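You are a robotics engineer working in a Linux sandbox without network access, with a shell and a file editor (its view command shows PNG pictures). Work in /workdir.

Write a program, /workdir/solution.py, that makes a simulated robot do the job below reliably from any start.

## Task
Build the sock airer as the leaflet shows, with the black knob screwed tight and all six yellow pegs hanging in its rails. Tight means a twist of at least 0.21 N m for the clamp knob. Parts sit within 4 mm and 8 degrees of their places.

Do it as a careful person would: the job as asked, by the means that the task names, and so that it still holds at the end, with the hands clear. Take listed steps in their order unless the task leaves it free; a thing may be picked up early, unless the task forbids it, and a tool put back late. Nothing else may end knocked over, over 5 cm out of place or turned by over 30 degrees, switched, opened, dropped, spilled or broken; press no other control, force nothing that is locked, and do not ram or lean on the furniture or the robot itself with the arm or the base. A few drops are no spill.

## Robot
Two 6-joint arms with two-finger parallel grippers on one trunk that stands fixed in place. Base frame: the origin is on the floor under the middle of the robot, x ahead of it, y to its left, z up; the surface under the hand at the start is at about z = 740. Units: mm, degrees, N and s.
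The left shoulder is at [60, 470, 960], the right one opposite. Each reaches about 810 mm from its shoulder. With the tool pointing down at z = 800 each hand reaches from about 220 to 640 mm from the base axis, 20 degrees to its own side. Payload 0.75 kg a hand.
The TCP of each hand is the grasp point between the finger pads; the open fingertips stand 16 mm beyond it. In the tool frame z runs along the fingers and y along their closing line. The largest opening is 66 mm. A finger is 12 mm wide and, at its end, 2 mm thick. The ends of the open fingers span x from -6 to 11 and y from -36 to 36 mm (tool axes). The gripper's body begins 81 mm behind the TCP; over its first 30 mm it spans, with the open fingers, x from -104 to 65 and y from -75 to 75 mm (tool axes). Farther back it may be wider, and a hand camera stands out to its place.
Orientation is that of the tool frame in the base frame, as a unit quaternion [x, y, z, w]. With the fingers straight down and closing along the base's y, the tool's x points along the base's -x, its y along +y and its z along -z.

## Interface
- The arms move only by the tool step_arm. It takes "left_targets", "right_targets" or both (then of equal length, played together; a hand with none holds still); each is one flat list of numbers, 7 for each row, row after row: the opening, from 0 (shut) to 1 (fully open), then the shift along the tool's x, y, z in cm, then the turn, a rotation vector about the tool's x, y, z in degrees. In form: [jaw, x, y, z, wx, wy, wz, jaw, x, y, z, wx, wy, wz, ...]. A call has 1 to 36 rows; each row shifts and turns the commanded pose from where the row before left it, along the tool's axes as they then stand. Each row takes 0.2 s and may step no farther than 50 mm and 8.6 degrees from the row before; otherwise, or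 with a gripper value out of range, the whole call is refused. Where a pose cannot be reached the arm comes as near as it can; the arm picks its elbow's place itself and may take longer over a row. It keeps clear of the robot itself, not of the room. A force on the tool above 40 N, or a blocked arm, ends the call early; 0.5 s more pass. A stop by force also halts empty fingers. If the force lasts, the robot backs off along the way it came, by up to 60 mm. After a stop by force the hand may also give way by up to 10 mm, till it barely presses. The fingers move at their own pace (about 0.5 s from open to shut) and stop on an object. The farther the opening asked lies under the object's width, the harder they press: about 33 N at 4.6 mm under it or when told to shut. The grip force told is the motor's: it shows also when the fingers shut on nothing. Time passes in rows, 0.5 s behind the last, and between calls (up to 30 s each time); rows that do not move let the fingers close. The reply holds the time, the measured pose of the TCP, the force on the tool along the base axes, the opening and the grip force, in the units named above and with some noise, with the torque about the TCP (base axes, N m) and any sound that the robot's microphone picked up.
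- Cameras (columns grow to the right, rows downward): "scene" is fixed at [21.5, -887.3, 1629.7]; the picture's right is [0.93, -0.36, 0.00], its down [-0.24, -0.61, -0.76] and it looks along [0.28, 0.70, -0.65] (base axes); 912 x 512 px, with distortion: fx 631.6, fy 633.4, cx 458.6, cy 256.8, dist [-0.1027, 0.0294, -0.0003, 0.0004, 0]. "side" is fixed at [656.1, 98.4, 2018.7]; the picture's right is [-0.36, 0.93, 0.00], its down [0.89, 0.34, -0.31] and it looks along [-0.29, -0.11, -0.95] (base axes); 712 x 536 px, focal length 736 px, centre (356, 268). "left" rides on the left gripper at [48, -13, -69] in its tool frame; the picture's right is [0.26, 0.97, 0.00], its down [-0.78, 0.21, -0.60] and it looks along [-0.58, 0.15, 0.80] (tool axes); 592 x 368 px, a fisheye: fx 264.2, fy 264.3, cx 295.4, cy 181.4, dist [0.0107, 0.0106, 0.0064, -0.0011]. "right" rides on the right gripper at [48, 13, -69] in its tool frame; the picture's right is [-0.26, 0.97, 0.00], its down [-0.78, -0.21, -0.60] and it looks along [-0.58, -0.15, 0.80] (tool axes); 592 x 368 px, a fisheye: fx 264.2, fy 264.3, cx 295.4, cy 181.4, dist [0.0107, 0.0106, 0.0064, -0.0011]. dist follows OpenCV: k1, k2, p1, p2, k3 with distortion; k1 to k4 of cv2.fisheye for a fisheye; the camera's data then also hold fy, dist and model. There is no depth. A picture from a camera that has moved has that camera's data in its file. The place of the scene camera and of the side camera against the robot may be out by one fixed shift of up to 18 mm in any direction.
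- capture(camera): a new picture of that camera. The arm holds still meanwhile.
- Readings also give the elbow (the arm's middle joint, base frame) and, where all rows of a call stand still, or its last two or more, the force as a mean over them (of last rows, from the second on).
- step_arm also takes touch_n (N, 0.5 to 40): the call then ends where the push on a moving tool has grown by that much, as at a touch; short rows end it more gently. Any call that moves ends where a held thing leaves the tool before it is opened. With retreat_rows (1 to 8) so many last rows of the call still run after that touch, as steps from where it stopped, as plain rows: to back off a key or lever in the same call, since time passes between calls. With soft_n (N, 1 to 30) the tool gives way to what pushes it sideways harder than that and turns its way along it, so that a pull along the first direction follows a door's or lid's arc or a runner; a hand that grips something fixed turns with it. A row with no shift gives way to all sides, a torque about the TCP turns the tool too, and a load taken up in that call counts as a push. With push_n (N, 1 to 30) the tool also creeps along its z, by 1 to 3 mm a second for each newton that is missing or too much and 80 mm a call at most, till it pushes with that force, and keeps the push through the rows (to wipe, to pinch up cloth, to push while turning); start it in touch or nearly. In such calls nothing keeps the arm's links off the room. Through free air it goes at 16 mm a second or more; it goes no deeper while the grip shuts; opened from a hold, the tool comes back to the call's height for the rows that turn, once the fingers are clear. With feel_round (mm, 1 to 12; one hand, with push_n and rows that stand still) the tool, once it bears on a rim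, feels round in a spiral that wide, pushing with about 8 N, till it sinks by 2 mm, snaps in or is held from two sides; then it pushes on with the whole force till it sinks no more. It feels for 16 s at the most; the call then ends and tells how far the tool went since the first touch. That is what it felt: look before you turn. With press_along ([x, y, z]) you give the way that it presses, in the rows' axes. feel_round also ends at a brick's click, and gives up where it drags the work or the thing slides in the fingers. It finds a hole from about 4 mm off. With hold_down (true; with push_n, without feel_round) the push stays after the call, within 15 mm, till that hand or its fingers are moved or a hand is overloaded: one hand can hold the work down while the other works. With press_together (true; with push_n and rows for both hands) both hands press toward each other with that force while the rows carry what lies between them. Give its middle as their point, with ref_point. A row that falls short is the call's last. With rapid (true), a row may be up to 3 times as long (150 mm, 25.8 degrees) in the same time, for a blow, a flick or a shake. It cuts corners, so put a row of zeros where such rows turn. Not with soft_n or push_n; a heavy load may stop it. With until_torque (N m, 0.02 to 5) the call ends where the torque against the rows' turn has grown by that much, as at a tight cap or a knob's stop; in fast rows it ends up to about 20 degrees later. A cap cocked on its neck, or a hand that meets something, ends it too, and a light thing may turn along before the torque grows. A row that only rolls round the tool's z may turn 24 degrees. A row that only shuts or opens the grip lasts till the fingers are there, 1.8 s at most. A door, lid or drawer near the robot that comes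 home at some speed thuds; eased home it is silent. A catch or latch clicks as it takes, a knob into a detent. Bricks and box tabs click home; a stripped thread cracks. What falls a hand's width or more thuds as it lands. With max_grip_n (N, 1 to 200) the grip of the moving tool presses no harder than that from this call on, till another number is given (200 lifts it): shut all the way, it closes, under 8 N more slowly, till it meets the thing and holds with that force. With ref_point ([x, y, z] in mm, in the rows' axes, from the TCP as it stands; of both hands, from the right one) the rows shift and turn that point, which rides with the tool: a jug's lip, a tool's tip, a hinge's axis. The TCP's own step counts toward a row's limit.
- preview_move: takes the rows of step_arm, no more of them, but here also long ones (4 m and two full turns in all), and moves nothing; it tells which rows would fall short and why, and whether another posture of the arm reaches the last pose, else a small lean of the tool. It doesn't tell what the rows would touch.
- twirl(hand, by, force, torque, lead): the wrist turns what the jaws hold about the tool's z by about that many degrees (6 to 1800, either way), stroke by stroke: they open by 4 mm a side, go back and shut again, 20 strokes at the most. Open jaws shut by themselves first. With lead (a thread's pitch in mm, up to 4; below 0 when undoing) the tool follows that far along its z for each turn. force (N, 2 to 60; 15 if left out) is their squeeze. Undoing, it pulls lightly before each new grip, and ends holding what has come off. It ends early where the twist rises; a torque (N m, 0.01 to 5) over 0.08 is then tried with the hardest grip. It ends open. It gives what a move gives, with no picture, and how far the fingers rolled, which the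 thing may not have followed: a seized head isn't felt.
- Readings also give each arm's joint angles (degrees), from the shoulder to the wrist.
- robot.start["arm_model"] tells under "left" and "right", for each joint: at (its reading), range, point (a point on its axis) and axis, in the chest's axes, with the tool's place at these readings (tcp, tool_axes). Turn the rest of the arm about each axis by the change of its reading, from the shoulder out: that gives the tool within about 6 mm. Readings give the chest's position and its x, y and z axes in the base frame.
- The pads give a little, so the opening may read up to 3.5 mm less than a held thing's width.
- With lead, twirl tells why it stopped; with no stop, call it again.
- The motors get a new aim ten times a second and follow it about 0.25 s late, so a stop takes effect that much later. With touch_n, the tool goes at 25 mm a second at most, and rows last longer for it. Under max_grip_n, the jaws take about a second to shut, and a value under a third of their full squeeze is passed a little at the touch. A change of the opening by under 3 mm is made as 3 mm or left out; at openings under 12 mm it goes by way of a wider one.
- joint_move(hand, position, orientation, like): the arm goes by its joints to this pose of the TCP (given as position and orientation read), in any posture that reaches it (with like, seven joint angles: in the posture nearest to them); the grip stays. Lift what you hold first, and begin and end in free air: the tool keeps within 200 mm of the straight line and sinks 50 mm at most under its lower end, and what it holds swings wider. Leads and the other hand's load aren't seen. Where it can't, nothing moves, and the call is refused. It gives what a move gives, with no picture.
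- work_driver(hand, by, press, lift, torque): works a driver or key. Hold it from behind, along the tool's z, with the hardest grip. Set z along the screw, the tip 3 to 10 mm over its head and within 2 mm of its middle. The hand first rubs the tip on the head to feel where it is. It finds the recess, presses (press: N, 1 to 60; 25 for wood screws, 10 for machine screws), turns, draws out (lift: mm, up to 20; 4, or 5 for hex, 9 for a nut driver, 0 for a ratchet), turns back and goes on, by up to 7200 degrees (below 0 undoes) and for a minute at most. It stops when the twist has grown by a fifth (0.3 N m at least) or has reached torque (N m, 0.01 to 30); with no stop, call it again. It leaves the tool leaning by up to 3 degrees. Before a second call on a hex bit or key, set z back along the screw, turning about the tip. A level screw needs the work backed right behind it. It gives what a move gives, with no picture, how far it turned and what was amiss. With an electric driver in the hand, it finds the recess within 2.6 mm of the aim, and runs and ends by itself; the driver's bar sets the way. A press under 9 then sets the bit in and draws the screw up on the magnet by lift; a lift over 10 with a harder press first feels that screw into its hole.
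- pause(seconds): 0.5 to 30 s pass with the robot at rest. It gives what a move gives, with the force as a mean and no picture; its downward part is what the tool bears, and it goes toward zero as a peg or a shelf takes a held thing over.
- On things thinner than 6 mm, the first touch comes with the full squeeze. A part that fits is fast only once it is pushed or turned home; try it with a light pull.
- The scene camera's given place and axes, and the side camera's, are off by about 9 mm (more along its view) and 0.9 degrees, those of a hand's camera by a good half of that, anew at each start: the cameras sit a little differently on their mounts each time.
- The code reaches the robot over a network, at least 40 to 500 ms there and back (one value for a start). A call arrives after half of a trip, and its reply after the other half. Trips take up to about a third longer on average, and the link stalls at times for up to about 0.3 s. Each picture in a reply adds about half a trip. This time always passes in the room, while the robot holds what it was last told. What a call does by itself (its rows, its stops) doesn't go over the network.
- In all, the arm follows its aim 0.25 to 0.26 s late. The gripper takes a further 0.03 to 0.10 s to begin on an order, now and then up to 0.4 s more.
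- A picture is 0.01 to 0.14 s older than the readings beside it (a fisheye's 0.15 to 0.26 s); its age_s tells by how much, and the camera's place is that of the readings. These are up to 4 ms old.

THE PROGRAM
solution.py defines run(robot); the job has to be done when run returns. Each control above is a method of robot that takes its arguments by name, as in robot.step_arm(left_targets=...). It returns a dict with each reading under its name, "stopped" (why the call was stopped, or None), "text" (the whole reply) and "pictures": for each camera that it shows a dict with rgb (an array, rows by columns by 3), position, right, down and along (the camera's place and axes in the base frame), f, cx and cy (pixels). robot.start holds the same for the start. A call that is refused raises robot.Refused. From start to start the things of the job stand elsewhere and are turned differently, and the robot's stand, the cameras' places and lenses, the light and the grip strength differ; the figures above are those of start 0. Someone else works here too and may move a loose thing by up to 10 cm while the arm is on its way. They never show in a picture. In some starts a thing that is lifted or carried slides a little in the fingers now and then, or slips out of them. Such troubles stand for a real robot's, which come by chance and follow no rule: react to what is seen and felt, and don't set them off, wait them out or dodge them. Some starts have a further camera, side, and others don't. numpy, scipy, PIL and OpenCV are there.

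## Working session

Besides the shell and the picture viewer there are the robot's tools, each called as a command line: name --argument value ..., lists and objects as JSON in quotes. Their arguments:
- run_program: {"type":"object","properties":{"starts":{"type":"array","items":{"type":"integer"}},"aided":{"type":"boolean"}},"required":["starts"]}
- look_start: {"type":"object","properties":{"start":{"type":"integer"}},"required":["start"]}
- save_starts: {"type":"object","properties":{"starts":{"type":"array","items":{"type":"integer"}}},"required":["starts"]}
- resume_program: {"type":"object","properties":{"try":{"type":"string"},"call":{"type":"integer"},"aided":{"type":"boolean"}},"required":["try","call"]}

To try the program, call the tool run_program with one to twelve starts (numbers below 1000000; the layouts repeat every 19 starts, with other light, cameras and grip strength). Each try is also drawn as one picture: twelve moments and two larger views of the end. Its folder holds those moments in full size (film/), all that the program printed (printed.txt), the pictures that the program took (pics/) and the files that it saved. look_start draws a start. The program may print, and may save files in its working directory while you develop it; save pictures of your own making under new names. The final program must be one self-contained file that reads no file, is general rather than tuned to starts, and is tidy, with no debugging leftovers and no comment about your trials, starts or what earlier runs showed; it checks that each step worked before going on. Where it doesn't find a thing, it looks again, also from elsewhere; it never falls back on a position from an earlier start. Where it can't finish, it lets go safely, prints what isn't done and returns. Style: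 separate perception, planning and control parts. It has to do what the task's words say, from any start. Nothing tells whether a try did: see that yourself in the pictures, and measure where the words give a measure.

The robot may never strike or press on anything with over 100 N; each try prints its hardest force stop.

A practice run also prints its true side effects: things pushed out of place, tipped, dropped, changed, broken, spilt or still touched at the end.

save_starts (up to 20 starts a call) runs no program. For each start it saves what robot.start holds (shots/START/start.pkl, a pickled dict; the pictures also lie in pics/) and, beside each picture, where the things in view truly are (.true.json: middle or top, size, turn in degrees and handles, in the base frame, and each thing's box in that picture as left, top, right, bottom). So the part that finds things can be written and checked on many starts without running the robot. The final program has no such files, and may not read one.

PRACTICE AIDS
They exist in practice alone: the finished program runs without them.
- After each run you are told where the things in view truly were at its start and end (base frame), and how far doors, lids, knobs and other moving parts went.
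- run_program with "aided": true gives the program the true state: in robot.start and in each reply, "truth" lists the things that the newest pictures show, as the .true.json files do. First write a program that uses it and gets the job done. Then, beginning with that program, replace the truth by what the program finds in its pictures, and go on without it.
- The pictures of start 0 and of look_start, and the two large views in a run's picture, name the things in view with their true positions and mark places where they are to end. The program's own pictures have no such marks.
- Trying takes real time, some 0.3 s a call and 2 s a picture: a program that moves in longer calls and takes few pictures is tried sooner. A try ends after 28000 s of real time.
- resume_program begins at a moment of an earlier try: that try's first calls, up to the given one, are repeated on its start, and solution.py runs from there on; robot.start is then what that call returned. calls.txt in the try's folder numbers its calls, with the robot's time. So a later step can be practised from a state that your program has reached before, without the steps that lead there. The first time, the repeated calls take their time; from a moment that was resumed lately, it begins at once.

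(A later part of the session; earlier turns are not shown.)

```bash
cd /workdir && cat src/c_vision.py
```

```text
# ======================================================================================
# Perception: pictures, and fitting the things' edges to them
# ======================================================================================

class View:
    """One picture of a hand camera, with the joint readings and the opening at that moment."""

    def __init__(self, picture, model, joints, opening):
        self.image = picture["rgb"].astype(np.float32)
        self.focal = np.array([picture["f"], picture["fy"]])
        self.centre = np.array([picture["cx"], picture["cy"]])
        self.lens = np.array(picture["dist"])
        self.model, self.joints, self.opening = model, joints, opening
        self.place()
        self.mask_fingers()

    def place(self, correction=(0, 0, 0, 0, 0, 0)):
        """Puts the camera where the arm's model has it, apart from a small correction."""
        self.camera = self.model.camera(self.joints) @ from_twist(np.array(correction, float))
        self.tool = self.camera @ inverse(self.model.mount())

    def mask_fingers(self):
        """Marks the pixels that show the fingers or lie outside the lens's circle."""
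        rim = np.ones(self.image.shape[:2], np.uint8)
        cv2.circle(rim, tuple(int(c) for c in self.centre), 287, 0, -1)
        rim[:4] = rim[-4:] = rim[:, :4] = rim[:, -4:] = 1
        self.hidden = (rim > 0) | self.covered_by(carry(self.tool, hull) for hull in finger_hulls(self.opening))

    def covered_by(self, hulls):
        """The pixels in or next to the outlines of convex sets of points."""
        mask = np.zeros(self.image.shape[:2], np.uint8)
        steps = np.linspace(0, 1, 8, endpoint=False)[:, None]
        for hull in hulls:
            points = carry(inverse(self.camera), hull)
            if points[:, 2].max() > 2:
                points[:, 2] = np.maximum(points[:, 2], 2)
                flat = (points[:, :2] / points[:, 2:]).astype(np.float32)
                corners = unit(points[cv2.convexHull(flat, returnPoints=False)[:, 0]])
                border = corners[:, None] * (1 - steps) + np.roll(corners, -1, 0)[:, None] * steps
                cv2.fillPoly(mask, [np.round(self.pixels(border.reshape(-1, 3))).astype(np.int32)], 1)
        return cv2.dilate(mask, np.ones((7, 7), np.uint8)) > 0

    def _stretch(self, angle):
        k, square = self.lens.astype(angle.dtype), angle * angle
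        return 1 + square * (k[0] + square * (k[1] + square * (k[2] + square * k[3])))

    def pixels(self, points):
        """Pixels of points given in the camera's frame."""
        radius = np.hypot(points[..., 0], points[..., 1]) + 1e-6
        angle = np.arctan2(radius, points[..., 2])
        return points[..., :2] * (angle * self._stretch(angle) / radius)[..., None] * self.focal + self.centre

    def project(self, points):
        return self.pixels(carry(inverse(self.camera), points))

    def rays(self, pixels):
        """Directions, in the camera's frame, that belong to pixels."""
        flat = (pixels - self.centre) / self.focal
        angle = radius = length(flat) + 1e-9
        for _ in range(6):
            angle = radius / self._stretch(angle)
        return np.concatenate([flat * (np.sin(angle) / radius)[..., None], np.cos(angle)[..., None]], -1)

    def cells(self, pixels):
        """Row and column indices of pixels; those outside fall on the hidden border."""
        height, width = self.hidden.shape
        cells = np.clip(pixels + 0.5, 0, [width - 1, height - 1]).astype(int)
        return cells[..., 1], cells[..., 0]

    def contrast_across(self, pixels, normals, reach):
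        """Colour contrast along short lines across an edge: offsets, and one row for each line."""
        offsets = np.arange(-reach - 1, reach + 1.01, 0.5)
        lines = pixels[:, None] + normals[:, None] * offsets[:, None]
        colours = 0
        for side in (-1, 0, 1):
            at = (lines + side * normals[:, None, ::-1] * [1, -1]).astype(np.float32)
            colours += cv2.remap(self.image, at, None, cv2.INTER_CUBIC, borderMode=cv2.BORDER_REPLICATE) / 3
        change = length(colours[:, 4:] - colours[:, :-4])
        return offsets[2:-2], change / (colours[:, 2:-2].mean(-1) + 40) * 160

    def edge_maps(self):
        """For each of eight directions, how clear an edge across it lies near each pixel."""
        logs = np.log(cv2.GaussianBlur(self.image, (0, 0), 1.0) + 40)
        slopes = np.stack([cv2.Sobel(logs, cv2.CV_32F, *order, scale=2) for order in ((1, 0), (0, 1))], -1)
        across = [length(slopes @ way) for way in turn("z", np.arange(8) * 22.5)[:, :2, 0].astype(np.float32)]
        maps = (cv2.dilate(np.clip(across[k] - 2 * across[k - 4], 0, 1), np.ones((3, 3))) for k in range(8))
        return np.where(self.hidden, 0.2, [cv2.GaussianBlur(edges, (0, 0), 1.2) for edges in maps])


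def meeting(eye, points, thing, margin):
    """At what share of the way from `eye` to each point the sight meets the thing, grown by `margin`; inf if never."""
    eye, points = carry(inverse(thing.pose), eye[None])[0], carry(inverse(thing.pose), points)
    way = points - eye + 1e-9
    first = np.full(len(points), np.inf)
    for centre, half, is_round in thing.shape.solids:
        ends = (centre - eye + np.array([[[-1]], [[1]]]) * (half + margin)) / way
        enter, leave = ends.min(0).max(1), ends.max(0).min(1)
        if is_round:
            a, b = (way[:, :2] ** 2).sum(1), way[:, :2] @ (eye - centre)[:2]
            root = np.sqrt(np.maximum(b * b - a * (length((eye - centre)[:2]) ** 2 - (half[0] + margin) ** 2), 0))
            enter, leave = np.maximum(enter, (-b - root) / a), np.minimum(leave, (-b + root) / a)
        first = np.where((enter < leave) & (leave > 0), np.minimum(first, enter), first)
    return first


def blocked(eye, points, thing, margin):
    """Which of the points the thing, grown by `margin`, hides from `eye`."""
    return meeting(eye, points, thing, margin) < 1


class EdgeSamples:
    """Points on model edges as one view should show them, and where it does show edges."""

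    def __init__(self, view, frame, points, directions, spacing):
        self.view, self.points = view, points
        local = carry(frame, points)
        self.pixels = view.pixels(local)
        tangents = (view.pixels(carry(frame, points + 0.1 * directions)) - self.pixels) / 0.1
        self.normals = unit(tangents)[:, ::-1] * [-1, 1]
        self.worth = np.minimum(length(tangents) * spacing / 3, 1)
        self.weights = self.worth

    @classmethod
    def of(cls, view, thing, others):
        """The edges of the thing that neither it, the fingers nor the other things hide."""
        eye = view.camera[:3, 3]
        own_eye = carry(inverse(thing.pose), eye[None])[0]
        edges, hollow = thing.shape.outline_from(own_eye)
        sight = own_eye - edges[:, 0]
        facing = (unit(sight)[:, None] * edges[:, 2:]).sum(-1)
        thin = (facing.min(1) > 0) & (facing.min(1) < length(sight) / 900)
        keep = np.where(hollow, facing[:, 0] > 0.15, (facing.max(1) > 0.05) & ~thin)
        edges = edges[keep]
        world = carry(thing.pose, edges[:, 0])
        keep = ~view.hidden[view.cells(view.project(world))] & ~blocked(eye, world, thing, -0.6)
        for other in others:
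            if other is not thing and keep.any() and may_overlap(eye, thing, other):
                keep &= ~blocked(eye, world + unit(eye - world) * 3, other, 0.8)
        return cls(view, inverse(view.camera) @ thing.pose, edges[keep, 0], edges[keep, 1], thing.shape.step)

    def match(self, spread, share=0.0):
        """Takes for each sample the best edge within some `spread` pixels that has a share of the top contrast."""
        offsets, contrast = self.view.contrast_across(self.pixels, self.normals, max(3, round(2.5 * spread)))
        inner = contrast[:, 1:-1]
        peaks = (inner >= contrast[:, :-2]) & (inner > contrast[:, 2:]) & (inner > np.maximum(9, share * inner.max(1, keepdims=True)))
        merit = peaks * np.sqrt(inner) * np.exp(-offsets[1:-1] ** 2 / (2 * spread ** 2))
        best, rows = merit.argmax(1) + 1, np.arange(len(merit))
        a, b, c = (contrast[rows, best + k] for k in (-1, 0, 1))
        self.offsets = offsets[best] + 0.25 * (a - c) / np.minimum(a - 2 * b + c, -1e-6)
        self.found = self.pixels + self.normals * self.offsets[:, None]
        self.weights = self.worth * (merit.max(1) > 0) * np.minimum(b / 35, 1)
        return self

    def linearise(self, frame):
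        """Misfits in pixels, and their slopes for a twist of the points in their own frame."""
        local = carry(frame, self.points)
        pixels = self.view.pixels(local)
        moved = self.view.pixels(local + 0.01 * frame[:3, :3].T[:, None])
        slopes = ((moved - pixels) * self.normals).sum(-1).T / 0.01
        return pixels, np.hstack([slopes, np.radians(np.cross(self.points, slopes))])

    def equations(self, frame, spread):
        """Robust normal equations for a twist of the points in their own frame."""
        pixels, slopes = self.linearise(frame)
        misfit = ((pixels - self.found) * self.normals).sum(1)
        weighted = slopes * (self.weights / (1 + (2 * misfit / spread) ** 2) / spread ** 2)[:, None]
        return weighted.T @ slopes, weighted.T @ misfit

    def support(self):
        """How much of the outline the picture bears out, and how much it could."""
        borne_out = np.sqrt(self.weights * self.worth) * np.exp(-self.offsets ** 2 / 0.9)
        return np.array([borne_out.sum(), self.worth.sum()])


def may_overlap(eye, a, b):
    """Whether two things can overlap in a picture taken from `eye`."""
    sights = [thing.middle() - eye for thing in (a, b)]
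    sizes = [min(1, thing.shape.radius / length(sight)) for thing, sight in zip((a, b), sights)]
    return angle_between(*sights) < np.degrees(np.arcsin(sizes).sum())


def likely_moves(views, things, screens, frame, bounds):
    """A few unlike moves of the things together, each a bounded twist in `frame`, that lay their edges on the pictures' edges."""
    moves = frame @ from_twist(np.random.default_rng(0).uniform(-1, 1, (7000, 6)) * bounds) @ inverse(frame)
    scores = np.zeros(len(moves))
    for view in views:
        maps, seen_moves = view.edge_maps(), (inverse(view.camera) @ moves).astype(np.float32)
        for thing in things:
            samples = EdgeSamples.of(view, thing, [*things, *screens])
            some = slice(None, None, len(samples.points) // 110 + 1)
            cells = view.cells(view.pixels(carry(seen_moves, carry(thing.pose, samples.points[some]).astype(np.float32))))
            directions = np.round(heading(samples.normals[some]) / 22.5).astype(int) % 8
            scores += maps[(directions, *cells)] @ samples.worth[some] * some.step
    corners, chosen = carry(moves, np.concatenate([carry(thing.pose, thing.shape.corners[::5]) for thing in things])), []
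    for _ in range(4):
        chosen.append(scores.argmax())
        scores[length(corners - corners[chosen[-1]]).max(1) < 4] = -1
    return moves[chosen]


def freedom(thing, frame, spreads):
    """The thing's own twists that stand for one standard deviation along each axis of `frame`."""
    return adjoint(inverse(thing.pose) @ frame) * np.asarray(spreads, float)


def lying_freedom(thing, mm, degrees):
    """Freedom of a thing that rests on the table."""
    return freedom(thing, shift(*thing.middle()), [mm, mm, 0, 0, 0, degrees])


ARM_SPREADS = np.array([1.5, 1.5, 1.5, 3, 3, 3, 8, 8, 10, 3, 3, 6, 0.4, 0.4, 0.4])
VIEW_SPREADS = np.array([0.6, 0.6, 0.6, 0.12, 0.12, 0.12])
STILL = np.zeros(6)


def error_slopes(pose_now, model):
    """Twists of `pose_now()` for one standard deviation of each of the arm's errors."""
    errors, before, slopes = model.errors, inverse(pose_now()), []
    for nudge in 0.01 * np.diag(ARM_SPREADS):
        model.errors = errors + nudge
        slopes.append(before @ pose_now())
    model.errors = errors
    return to_twist(np.array(slopes)).T / 0.01


def adjust(views, loose, schedule, joined=None, screens=(), view_spreads=VIEW_SPREADS, calibrate=False):
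    """Moves things, and the cameras a little, till the things' edges lie on those in the pictures.

    `loose` maps things to their own freedom, `joined` some of them to one that they share, and
    `screens` only hide. `schedule` gives the search widths in pixels. With `calibrate` the arms' errors
    are fitted too, helped by the fingers' outline. Returns the support for each thing.
    """
    models = list(dict.fromkeys(view.model for view in views)) if calibrate else []
    joined, columns, size = joined or {}, {}, 0
    for item in [*views, *loose, *models, "shared"]:
        width = 15 if item in models else 6
        columns[item], size = np.arange(size, size + width), size + width
    x = np.zeros(size)
    for model in models:
        x[columns[model]] = model.errors / ARM_SPREADS
    first_poses = {thing: thing.pose for thing in loose}
    things = list(loose)

    def settle():
        for model in models:
            model.errors = x[columns[model]] * ARM_SPREADS
        for view in views if view_spreads.any() else ():
            view.place(x[columns[view]] * view_spreads)
        for thing, twists in loose.items():
            together = from_twist(joined[thing] @ x[columns["shared"]]) if thing in joined else np.eye(4)
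            thing.pose = first_poses[thing] @ together @ from_twist(twists @ x[columns[thing]])

    def add(samples, frame, spread, *blocks):
        matrix, vector = samples.equations(frame, spread)
        index = np.concatenate([columns[item] for item, _ in blocks])
        slopes = np.hstack([slope for _, slope in blocks])
        normal[np.ix_(index, index)] += slopes.T @ matrix @ slopes
        gradient[index] += slopes.T @ vector

    settle()
    for spread in schedule:
        seen = {(view, thing): EdgeSamples.of(view, thing, [*things, *screens]) for view in views for thing in things}
        seen = {key: samples.match(spread) for key, samples in seen.items() if len(samples.points) > 3}
        fingers, arm_slopes = {}, {}
        for view in views if calibrate else ():
            view.mask_fingers()
            mount = view.model.mount()
            outline = finger_outline(view.opening, mount[:3, 3])
            fingers[view] = EdgeSamples(view, inverse(mount), *outline, 2.0).match(2 * spread - 1, share=0.7)
            arm_slopes[view] = error_slopes(lambda v=view: v.model.camera(v.joints), view.model)
        for _ in range(2):
            normal, gradient = np.eye(size), x.copy()
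            for (view, thing), samples in seen.items():
                frame = inverse(view.camera) @ thing.pose
                from_camera = -adjoint(inverse(frame))
                blocks = [(view, from_camera * view_spreads), (thing, loose[thing])]
                blocks += [("shared", joined[thing])] if thing in joined else []
                blocks += [(view.model, from_camera @ arm_slopes[view])] if calibrate else []
                add(samples, frame, spread, *blocks)
            for view, samples in fingers.items():
                mount = view.model.mount()
                add(samples, inverse(mount), 2 * spread - 1, (view.model, -adjoint(mount) @ np.diag(ARM_SPREADS)[9:]))
            x -= np.linalg.solve(normal, gradient)
            settle()
    support = {thing: np.array([0.0, 3.0]) for thing in things}
    for (_, thing), samples in seen.items():
        support[thing] += samples.support()
    return {thing: found / possible for thing, (found, possible) in support.items()}
```

```bash
cd /workdir && cat src/d_finding.py
```

```text
# ======================================================================================
# Perception: colours, calibration, and finding the things on the table
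# ======================================================================================

COLOURS = ("other", "table", "clear", "plain", "black", "wood", "yellow", "red", "blue")
TABLE_BOUNDS = np.array([[180.0, -600.0], [780.0, 600.0]])
TABLE_DEPTH = 520.0
LEAFLET_WIDTH, LEAFLET_SLOPE = 420.0, 1.8
PLATFORM_FRONT, PLATFORM_TOP = 195.0, 836.0


def tints(view):
    """For each pixel: log ratios of red and of blue to green, and the log brightness."""
    logs = np.log(cv2.GaussianBlur(view.image, (0, 0), 0.9) + 8)
    return logs[..., 0] - logs[..., 1], logs[..., 2] - logs[..., 1], logs[..., 1]


def label_colours(views):
    """Gives each view a picture of colour names, judged against the table's own colour."""
    grid = np.stack(np.meshgrid(np.arange(300, 580, 8.0), np.arange(-400, 400, 8.0), [TABLE_Z]), -1).reshape(-1, 3)
    for model in dict.fromkeys(view.model for view in views):
        own = [(view, view.cells(view.project(grid))) for view in views if view.model is model]
        ground = np.concatenate([np.stack(tints(view), -1)[cells][~view.hidden[cells]] for view, cells in own])
        table = np.percentile(ground, 35, axis=0)
        for width in (0.12, 0.08, 0.06, 0.06):
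            table = np.median(ground[(np.abs(ground - table) < [width, 2.5 * width, 9]).all(1)], axis=0)
        for view, _ in own:
            red, blue, light = (part - level for part, level in zip(tints(view), table))
            rules = {"blue": (blue > 0.25) & (blue - red > 0.4),
                     "red": (red > 0.58) & (blue > -0.4),
                     "yellow": (red > 0.07) & (blue < -0.12 - 1.15 * red),
                     "wood": red > 0.21,
                     "black": (light < -0.45) & (red + 0.4 * blue > 0.075),
                     "plain": red + 0.15 * blue > 0.075,
                     "other": (red < -0.25) | (blue < -0.3),
                     "clear": red < -0.035}
            view.labels = np.select(list(rules.values()), [COLOURS.index(name) for name in rules],
                                    COLOURS.index("table")).astype(np.uint8)


def colour_spots(view, colour, height, least, most):
    """Rays to the middles of whole patches of one colour with a fitting area (mm2)."""
    count, labels = cv2.connectedComponents((view.labels == COLOURS.index(colour)).astype(np.uint8))
    cut = labels[cv2.dilate(view.hidden.astype(np.uint8), np.ones((3, 3), np.uint8)) > 0]
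    spots = []
    for label in np.setdiff1d(np.nonzero(np.bincount(labels.ravel()) > 30)[0], np.append(cut, 0)):
        rays = view.rays(np.argwhere(labels == label)[:, ::-1])
        dips = np.maximum(-(rays @ view.camera[2, :3]), 0.2)
        area = len(rays) * ((view.camera[2, 3] - TABLE_Z - height) / dips.mean() / view.focal[0]) ** 2
        if dips.mean() > 0.5 and least < area < most:
            spots.append(unit((rays / dips[:, None] ** 4).sum(0)))
    return spots


def calibrate_roughly(views):
    """First fit of the arms' errors: red, blue and yellow spots must agree between the views."""
    marks = (("red", 12, 2500, 9000), ("blue", 7, 900, 4500), ("yellow", 38, 200, 1400))
    spots = [(i, k, ray, TABLE_Z + mark[1]) for i, view in enumerate(views) for k, mark in enumerate(marks)
             for ray in colour_spots(view, *mark)]
    index, kind, rays, heights = (np.array(column) for column in zip(*spots))
    a, b = np.nonzero(np.triu((kind[:, None] == kind) & (index[:, None] != index)))
    models = list(dict.fromkeys(view.model for view in views))

    def differences(x):
        for model, part in zip(models, x.reshape(len(models), 9)):
            model.errors[:9] = part * ARM_SPREADS[:9]
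        cameras = np.array([view.model.camera(view.joints) for view in views])[index]
        ways = (cameras[:, :3, :3] @ rays[:, :, None])[..., 0]
        places = cameras[:, :2, 3] + ways[:, :2] * ((heights - cameras[:, 2, 3]) / ways[:, 2])[:, None]
        return places[a] - places[b]

    x = np.zeros(9 * len(models))
    for spread in np.geomspace(50, 4, 16):
        misfit = differences(x)
        slopes = np.stack([(differences(x + nudge) - misfit) / 0.01 for nudge in 0.01 * np.eye(len(x))], -1)
        trust = np.where(kind[a] == 2, 0.5 * (spread < 20), 1.0)
        weights = trust * np.exp(-(misfit ** 2).sum(1) / (2 * spread ** 2)) / max(spread / 2, 4) ** 2
        x -= np.linalg.solve(np.einsum("n,nij,nik->jk", weights, slopes, slopes) + np.eye(len(x)),
                             np.einsum("n,nij,ni->j", weights, slopes, misfit) + x)
    differences(x)
    for view in views:
        view.place()


def sight_around(view, things):
    """For each pixel its colour name, and how far it lets one see: not at all where it shows one of the things."""
    return view.labels, np.where(view.hidden | view.covered_by(hull for thing in things for hull in thing.hulls()), 0, np.inf)


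def sight_up_to(view, things):
    """The same, but the sight reaches up to the things, and their own colours count as the table's unless they are dark."""
    labels, ranges, light = view.labels.copy(), np.where(view.hidden, 0, np.inf), tints(view)[2]
    for thing in things:
        covered = view.covered_by(thing.hulls()) & ~view.hidden
        points = carry(view.camera, view.rays(np.argwhere(covered)[:, ::-1]))
        ranges[covered] = np.minimum(ranges[covered], meeting(view.camera[:3, 3], points, thing, 1))
        own = covered & np.isin(view.labels, [COLOURS.index(name) for name in (thing.shape.looks()[0], "plain")])
        if own.any():
            labels[own] = np.where(light[own] < np.percentile(light[own], 70) - 0.5, COLOURS.index("black"), COLOURS.index("table"))
    return labels, ranges


class Votes:
    """For each cell of the space over the table, the share of views that see each colour there, apart from known things."""

    def __init__(self, views, step, height, known=(), sight=sight_around):
        self.step = step
        self.origin = np.append(TABLE_BOUNDS[0], TABLE_Z + step / 2)
        axes = [np.arange(low, high, step) for low, high in zip(self.origin, [*TABLE_BOUNDS[1], TABLE_Z + height])]
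        self.points = np.stack(np.meshgrid(*map(np.float32, axes), indexing="ij"), -1)
        points = self.points.reshape(-1, 3)
        votes = np.zeros((len(COLOURS), len(points)), np.float32)
        for view in views:
            labels, ranges = sight(view, known)
            for some in np.array_split(np.arange(len(points)), 40):
                local = carry(inverse(view.camera).astype(np.float32), points[some])
                cells, distances = view.cells(view.pixels(local)), length(local)
                votes[labels[cells], some] += (distances < ranges[cells]) * (350 / np.maximum(distances, 300)) ** 3
        votes /= votes.sum(0) + 0.2
        self.shares = votes.reshape(len(COLOURS), *self.points.shape[:3])

    def share(self, *colours):
        return sum(self.shares[COLOURS.index(colour)] for colour in colours)

    def signs_of(self, shape):
        """For each cell, how much speaks for its lying inside such a thing, and how much for its lying just outside."""
        own, bare = self.share(*shape.looks()), self.share("table", "clear")
        if shape.colour == "clear":
            return own, -own
        empty = np.minimum(2.5 * bare, 1)
        return own - (bare if shape.colour == "metal" else empty), (empty - own) / 2  # Metal mirrors the table in some views.

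    def best_poses(self, kind, taken, count, foreign):
        """Resting poses whose inside shows the thing's colour and whose surroundings do not."""
        shape = SHAPES[kind]
        inside, outside = self.signs_of(shape)
        seeds = np.argwhere(ndimage.uniform_filter(inside[:, :, [2, -1] if kind == "post" else [2]].max(2), 3) > 0.15)
        seeds = seeds[(seeds % (2 if shape.radius > 60 else 1) == 0).all(1)]
        for thing in taken:
            seeds = seeds[thing.distance(self.points[(*seeds.T, 2)]) > 3]
        if foreign:
            points = self.points[(*seeds.T, 2)]
            seeds = seeds[foreign.is_open[foreign.cells(points)] & (foreign.distance(points) > 3)]
        pad = int(shape.radius / self.step) + 6
        inside, outside = (np.pad(volume, ((pad, pad), (pad, pad), (0, 0))) for volume in (inside, outside))
        strides = np.array(inside.strides) // inside.itemsize
        rng = np.random.default_rng(0)
        body, halo = (rng.permutation(shape.cloud(max(3.5, shape.radius / 40), *bounds)) for bounds in ((-99, -2), (7, 13)))
        found = []
        for way, rest in enumerate(resting_poses(kind)):
            sweep = 360 / len(symmetries(kind)) if way == 0 else 360
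            poses = turn("z", np.arange(0, sweep, np.clip(250 / shape.radius, 2, 15))) @ rest
            scores = np.zeros((len(poses), len(seeds)))
            for volume, cloud in ((inside, body), (outside, halo)):
                heights = carry(rest, cloud)[:, 2] - TABLE_Z
                cloud = cloud[(heights > 1) & (heights < self.step * volume.shape[2] - 1)][:90]
                for score, cells in zip(scores, np.round((carry(poses, cloud) - self.origin * Z) / self.step).astype(int)):
                    score += volume.ravel()[((seeds + pad) @ strides[:2])[:, None] + cells @ strides].mean(1)
            best = scores.argmax(0)
            found += [(score - 0.05 * (way > 0), way, seed, poses[k]) for score, seed, k in zip(scores.max(0), seeds, best)]
        chosen = []
        for score, way, seed, pose in sorted(found, key=lambda entry: -entry[0]):
            if len(chosen) == count or score < 0.25:
                break
            if all(way != other or length(seed - place) * self.step > 22 for _, other, place, _ in chosen):
                chosen.append((score, way, seed, shift(*self.points[seed[0], seed[1], 0, :2]) @ pose))
        return [(score, pose) for score, _, _, pose in chosen]

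    def poses_askew(self, kind, known, foreign, count):
        """The same for a thing that lies on or against others: the best of many random poses are shaken toward a better score."""
        def at(volume, points):
            return ndimage.map_coordinates(volume, ((points - self.origin) / self.step).T, order=1, mode="nearest")

        def score(poses):
            points = carry(poses, body)
            floating, sunk = at(gaps, points).min(0) - 7, TABLE_Z + 2 - points[..., 2].min(1)
            return (at(inside, points) + at(outside, carry(poses, halo))).mean(0) - np.maximum(np.maximum(floating, sunk), 0) / 20

        shape, rng = SHAPES[kind], np.random.default_rng(0)
        inside, outside = self.signs_of(shape)
        gaps = functools.reduce(np.minimum, (thing.distance(self.points) for thing in known), self.points[..., 2] - TABLE_Z)
        inside = np.where(gaps < -1, -1, np.where(foreign.is_open[foreign.cells(self.points)].T, inside, np.minimum(inside, -0.3)))
        seeds = self.points[(ndimage.uniform_filter(inside, 2) > 0.3) & (gaps > 3)]
        if not len(seeds):
            return []
        body, halo = (rng.permutation(shape.cloud(2.5, *bounds))[:70] - shape.middle for bounds in ((-99, -2.5), (5, 9)))
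        poses = pose_of(Rotation.random(40000, rng).as_matrix(), rng.choice(seeds, 40000)) @ shift(*-rng.choice(body, 40000).T)
        poses = poses[np.argsort(-score(poses))]
        poses = poses[np.sort(np.unique(poses[:, :3, 3] // 6, axis=0, return_index=True)[1])[:400]]
        scores = score(poses)
        for spread in np.geomspace(6, 0.7, 150):
            shaken = poses @ from_twist(rng.normal(size=(len(poses), 6)) * spread * np.repeat([0.6, 35 / shape.radius], 3))
            fresh = score(shaken)
            poses, scores = np.where((fresh > scores)[:, None, None], shaken, poses), np.maximum(fresh, scores)
        chosen = []
        while len(chosen) < count and scores.max() > 0.2:
            k = scores.argmax()
            chosen.append((scores[k], poses[k] @ shift(*-shape.middle)))
            distances, angles = gap(poses[k], poses)
            scores[(distances < 12) & ((angles < 20) | (kind == "knob"))] = -1
        return chosen


def best_views(views, thing, count, screens=()):
    """The views that show most of the thing."""
    seen = [EdgeSamples.of(view, thing, screens).worth.sum() for view in views]
    return [views[k] for k in np.argsort(seen)[::-1][:count]]


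def see_notch(views, rail, others):
    """Turns a rail over if its notch fits the pictures better that way."""
    def support(pose):
        detail = Thing(rail.kind, pose).around(rail.middle(), 22)
        slack = freedom(detail, shift(*rail.middle()), [0.7, 0.7, 0.2, 0, 0, 0.3])
        return adjust(views, {detail: slack}, (2, 1.5, 1), screens=others, view_spreads=STILL)[detail]

    views = best_views(views, rail.around(rail.middle(), 22), 4, others)
    if support(rail.turned_over()) > support(rail.pose) + 0.03:
        rail.pose = rail.turned_over()


def see_hole(views, knob, others):
    """Turns the knob over if the pictures show the dark spot of its hole on its top, or none on its foot."""
    spots, evidence = np.append([[0, 0, 0]], 8.5 * ROUND[::3, :3, 0], 0), 0
    for pose, sign in ((knob.pose, -1), (knob.turned_over(), 1)):
        points, darkness = carry(pose, spots), []
        for view in views:
            eye, cells = view.camera[:3, 3], view.cells(view.project(points))
            is_hidden = view.hidden[cells].any() or any(blocked(eye, points, other, 1).any() for other in others if other is not knob)
            if unit(points[0] - eye) @ pose[:3, 2] > 0.5 and length(points[0] - eye) < 450 and not is_hidden:
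                middle, *around = view.image[cells].mean(1) + 5
                darkness.append(np.log(np.percentile(around, 25) / middle))
        TRACE("hole", sign, np.array(darkness))
        evidence += sign * (np.median(darkness) - 0.16) if darkness else 0
    if evidence > 0:
        knob.pose = knob.turned_over()


def see_way_up(views, thing, others):
    if "rail" in thing.kind:
        see_notch(views, thing, others)
    if thing.kind == "knob":
        see_hole(views, thing, others)


def fit_resting(views, thing, others):
    """Fits a thing that lies on the table, tries its other ways to stand, and returns the support."""
    tries = []
    schedule = (7, 5, 4, 3, 2, 1.5, 1) if thing.kind in ("base", "cover") else (3, 2, 1.5, 1)
    for pose in look_alikes(views, thing, others):
        trial = Thing(thing.kind, pose)
        support = adjust(views, {trial: lying_freedom(trial, 5, 12)}, schedule, screens=others, view_spreads=STILL)
        tries.append((support[trial] - 0.04 * (1 - trial.pose[2, 2]), trial.pose))
    support, thing.pose = max(tries, key=lambda entry: entry[0])
    see_way_up(views, thing, others)
    return support


def look_alikes(views, thing, others):
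    """Poses that colours alone cannot tell from the thing's own."""
    if thing.kind == "base":
        return thing.pose @ turn("z", [0, 30, 60])
    if thing.kind == "knob":
        upright, lying = resting_poses("knob")
        return shift(*thing.middle()[:2]) @ np.array([upright, *turn("z", np.arange(0, 180, 30)) @ lying])
    if thing.kind == "post":
        moves = likely_moves(views, [thing], others, shift(*thing.middle()), [10, 10, 0, 0, 0, 5 + 40 * thing.pose[2, 2]])
        return [thing.pose, *(moves[:2] @ thing.pose)]
    axis = {"peg": 2, "white rail": 0, "red rail": 0}.get(thing.kind)
    if axis is None:
        return [thing.pose]
    if abs(thing.pose[2, axis]) > 0.9:
        return shift(*thing.middle()) @ turn("z", np.arange(0, 180, 30)) @ shift(*-thing.middle()) @ thing.pose
    return [shift(*thing.middle()[:2]) @ turn("z", heading(thing.pose[:3, axis]) - heading(rest[:3, axis])) @ rest
            for rest in resting_poses(thing.kind) if abs(rest[2, axis]) < 0.9]


def overlaps(a, b):
    return (b.distance(carry(a.pose, a.shape.cloud(max(4.0, a.shape.radius / 20), -99, -1))) < -5).any()


def find_things(views, kinds, known, ignored=(), foreign=None):
    """Finds things of the given kinds (one for each mention) beside those already known, and off the `foreign` ground."""
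    if not kinds:
        return []
    votes = Votes(views, 4.0, 108, ignored)
    found = []
    for kind in [kind for kind in SEARCH_ORDER if kind in kinds]:
        wanted, rated = kinds.count(kind), []
        others = known + found
        candidates = votes.best_poses(kind, others, wanted + 3, foreign)
        candidates = [(score, pose) for score, pose in candidates if score > candidates[:wanted][-1][0] - 0.25]
        if kind == "post":
            candidates += [(1.2, block.pose @ shift(z=6)) for block in others if block.kind == "post block"]
        for score, pose in candidates:
            thing = Thing(kind, pose)
            thing.support = fit_resting(best_views(views, thing, 6), thing, others)
            rated.append((score + 1.5 * thing.support, thing))
        TRACE("candidates", kind, [(r[1].middle()[:2].round().tolist(), round(float(r[0]), 2), round(float(r[1].support), 2)) for r in rated])
        for _, thing in sorted(rated, key=lambda entry: -entry[0]):
            rivals = [other for other in known + found if (kind, other.kind) != ("post", "post block")]
            if wanted and thing.support > LEAST_SUPPORT.get(kind, 0.38) and not any(overlaps(thing, other) for other in rivals):
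                found.append(thing)
                wanted -= 1
    return found


def fit_askew(views, thing, others):
    """Fits a thing that may lie in any attitude, and settles which way up it is."""
    def slack(fitted):
        return freedom(fitted, shift(*fitted.middle()), [3, 3, 3, 10, 10, 10])

    thing.is_askew, views, to_middle = True, best_views(views, thing, 6, others), shift(*thing.shape.middle)
    if thing.kind == "knob":
        attitudes = shift(*thing.middle()) @ np.array([np.eye(4), *turn("z", np.arange(0, 180, 30)) @ ON_SIDE])
    elif thing.kind == "post":
        attitudes = thing.pose @ to_middle @ np.array([end @ turn("z", roll) for end in (np.eye(4), UPSIDE_DOWN) for roll in (0, 30, 60)])
    else:
        attitudes = thing.pose @ to_middle @ turn("x" if "rail" in thing.kind else "z", [0, 30, 60, 90])
    thing.support = best_fit(views, thing, attitudes @ inverse(to_middle), slack, others, NARROW)
    if thing.kind in ("hub", "disc", "knob") and thing.pose[2, 2] < 0:
        thing.pose = thing.turned_over()
    see_way_up(views, thing, others)
    return thing


def find_fallen(views, kind, known, foreign):
    """The best fit for a part that has come to lie on or against other things; None if there is none."""
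    candidates = Votes(views, 4.0, 160, known, sight_up_to).poses_askew(kind, known, foreign, 10)
    rated = [(score, fit_askew(views, Thing(kind, pose), known)) for score, pose in candidates]
    TRACE("fallen", kind, [(t.middle().round().tolist(), round(float(s), 2), round(float(t.support), 2)) for s, t in rated])
    rated = [(score + 1.5 * thing.support, thing) for score, thing in rated if thing.support > 0.45]
    return max(rated, key=lambda entry: entry[0], default=(0, None))[1]


SEARCH_ORDER = ("base", "hub", "disc", "red rail", "white rail", "peg block", "post block", "post", "peg", "knob", "cover")
LEAST_SUPPORT = {"base": 0.3, "knob": 0.34, "cover": 0.15}
FURNISHINGS = ["peg block", "post block", "cover"]


def calibrate(views):
    """Finds both arms' errors from the survey's pictures."""
    adjust(views, {}, (7, 6, 5, 4, 3, 2, 1, 1), calibrate=True)
    label_colours(views)
    calibrate_roughly(views)
    marks = find_things(views, ["base", "hub", "disc", "red rail", "white rail", "peg block", "post block"], [])
    adjust(views, {thing: lying_freedom(thing, 20, 5) for thing in marks}, (4, 3, 2.5, 2, 1.5, 1, 1), calibrate=True)


class Ground:
    """The table's outline and the heights of whatever stands on it apart from the known things."""

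    def __init__(self, views, known):
        votes = Votes(views, 6.0, 280, known)
        self.step, self.origin = votes.step, votes.origin[:2]
        bare = votes.share("table", "clear")
        top = cv2.morphologyEx((bare[:, :, 0] > 0.6).astype(np.uint8), cv2.MORPH_OPEN, np.ones((5, 5), np.uint8))
        self.table = cv2.fillConvexPoly(np.zeros_like(top), cv2.convexHull(cv2.findNonZero(top)), 1) > 0
        filled = bare < 0.12
        is_seen, inner = votes.share(*COLOURS) > 0.6, ndimage.binary_erosion(self.table, iterations=2)
        self.is_open = inner[..., None] & ~ndimage.binary_dilation(filled & is_seen)
        foot = (filled & is_seen)[:, :, 1] & ndimage.binary_erosion(self.table, iterations=3, border_value=1)
        foot = ndimage.binary_dilation(ndimage.binary_opening(foot, np.ones((2, 2))))
        filled = ndimage.binary_dilation(filled, np.ones((3, 3, 1)))
        self.heights = foot * np.cumprod(filled[:, :, 1:], axis=2).sum(2) * self.step + foot * self.step
        self.wall = self.origin[0] + self.step * np.nonzero(self.table.any(1))[0][0] + TABLE_DEPTH
        self.fill_in()

    def fill_in(self):
        """Thin things are thicker than they seem, and what is as wide as a leaflet slopes back like one."""
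        labels, count = ndimage.label(self.heights)
        for label in range(1, count + 1):
            patch = labels == label
            if patch.sum() * self.step ** 2 < 900:
                self.heights[ndimage.binary_dilation(patch)] = self.heights[patch].max()
            if patch.any(0).sum() * self.step > LEAFLET_WIDTH / 2:
                depth = np.cumsum(np.cumsum(patch, axis=0) > 0, axis=0) * self.step
                self.heights = np.where(depth > 0, np.minimum(depth * LEAFLET_SLOPE, 280), self.heights)
        solid = self.heights[..., None] > np.arange(60) * self.step
        self.free = (ndimage.distance_transform_edt(~solid, self.step) - self.step / 2).astype(np.float32)

    def strangers(self):
        """The middles of the small things that were not recognised."""
        labels, count = ndimage.label(self.heights)
        patches = [np.argwhere(labels == label) for label in range(1, count + 1)]
        return [np.append(self.origin + self.step * cells.mean(0), TABLE_Z + 20) for cells in patches if len(cells) * self.step ** 2 < 9000]

    def cells(self, points):
        cells = (points - [*(self.origin - self.step / 2), TABLE_Z]) / self.step
        return tuple(np.clip(cells, 0, np.array(self.free.shape) - 1).astype(int).T)

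    def distance(self, points):
        """Distance of points from the table, the robot's platform, the wall and the unknown things."""
        x, _, z = points.T
        platform = np.hypot(np.maximum(x - PLATFORM_FRONT, 0), np.maximum(z - PLATFORM_TOP, 0))
        return np.minimum(np.minimum(self.free[self.cells(points)], z - TABLE_Z + 1), np.minimum(platform, self.wall - x))
```

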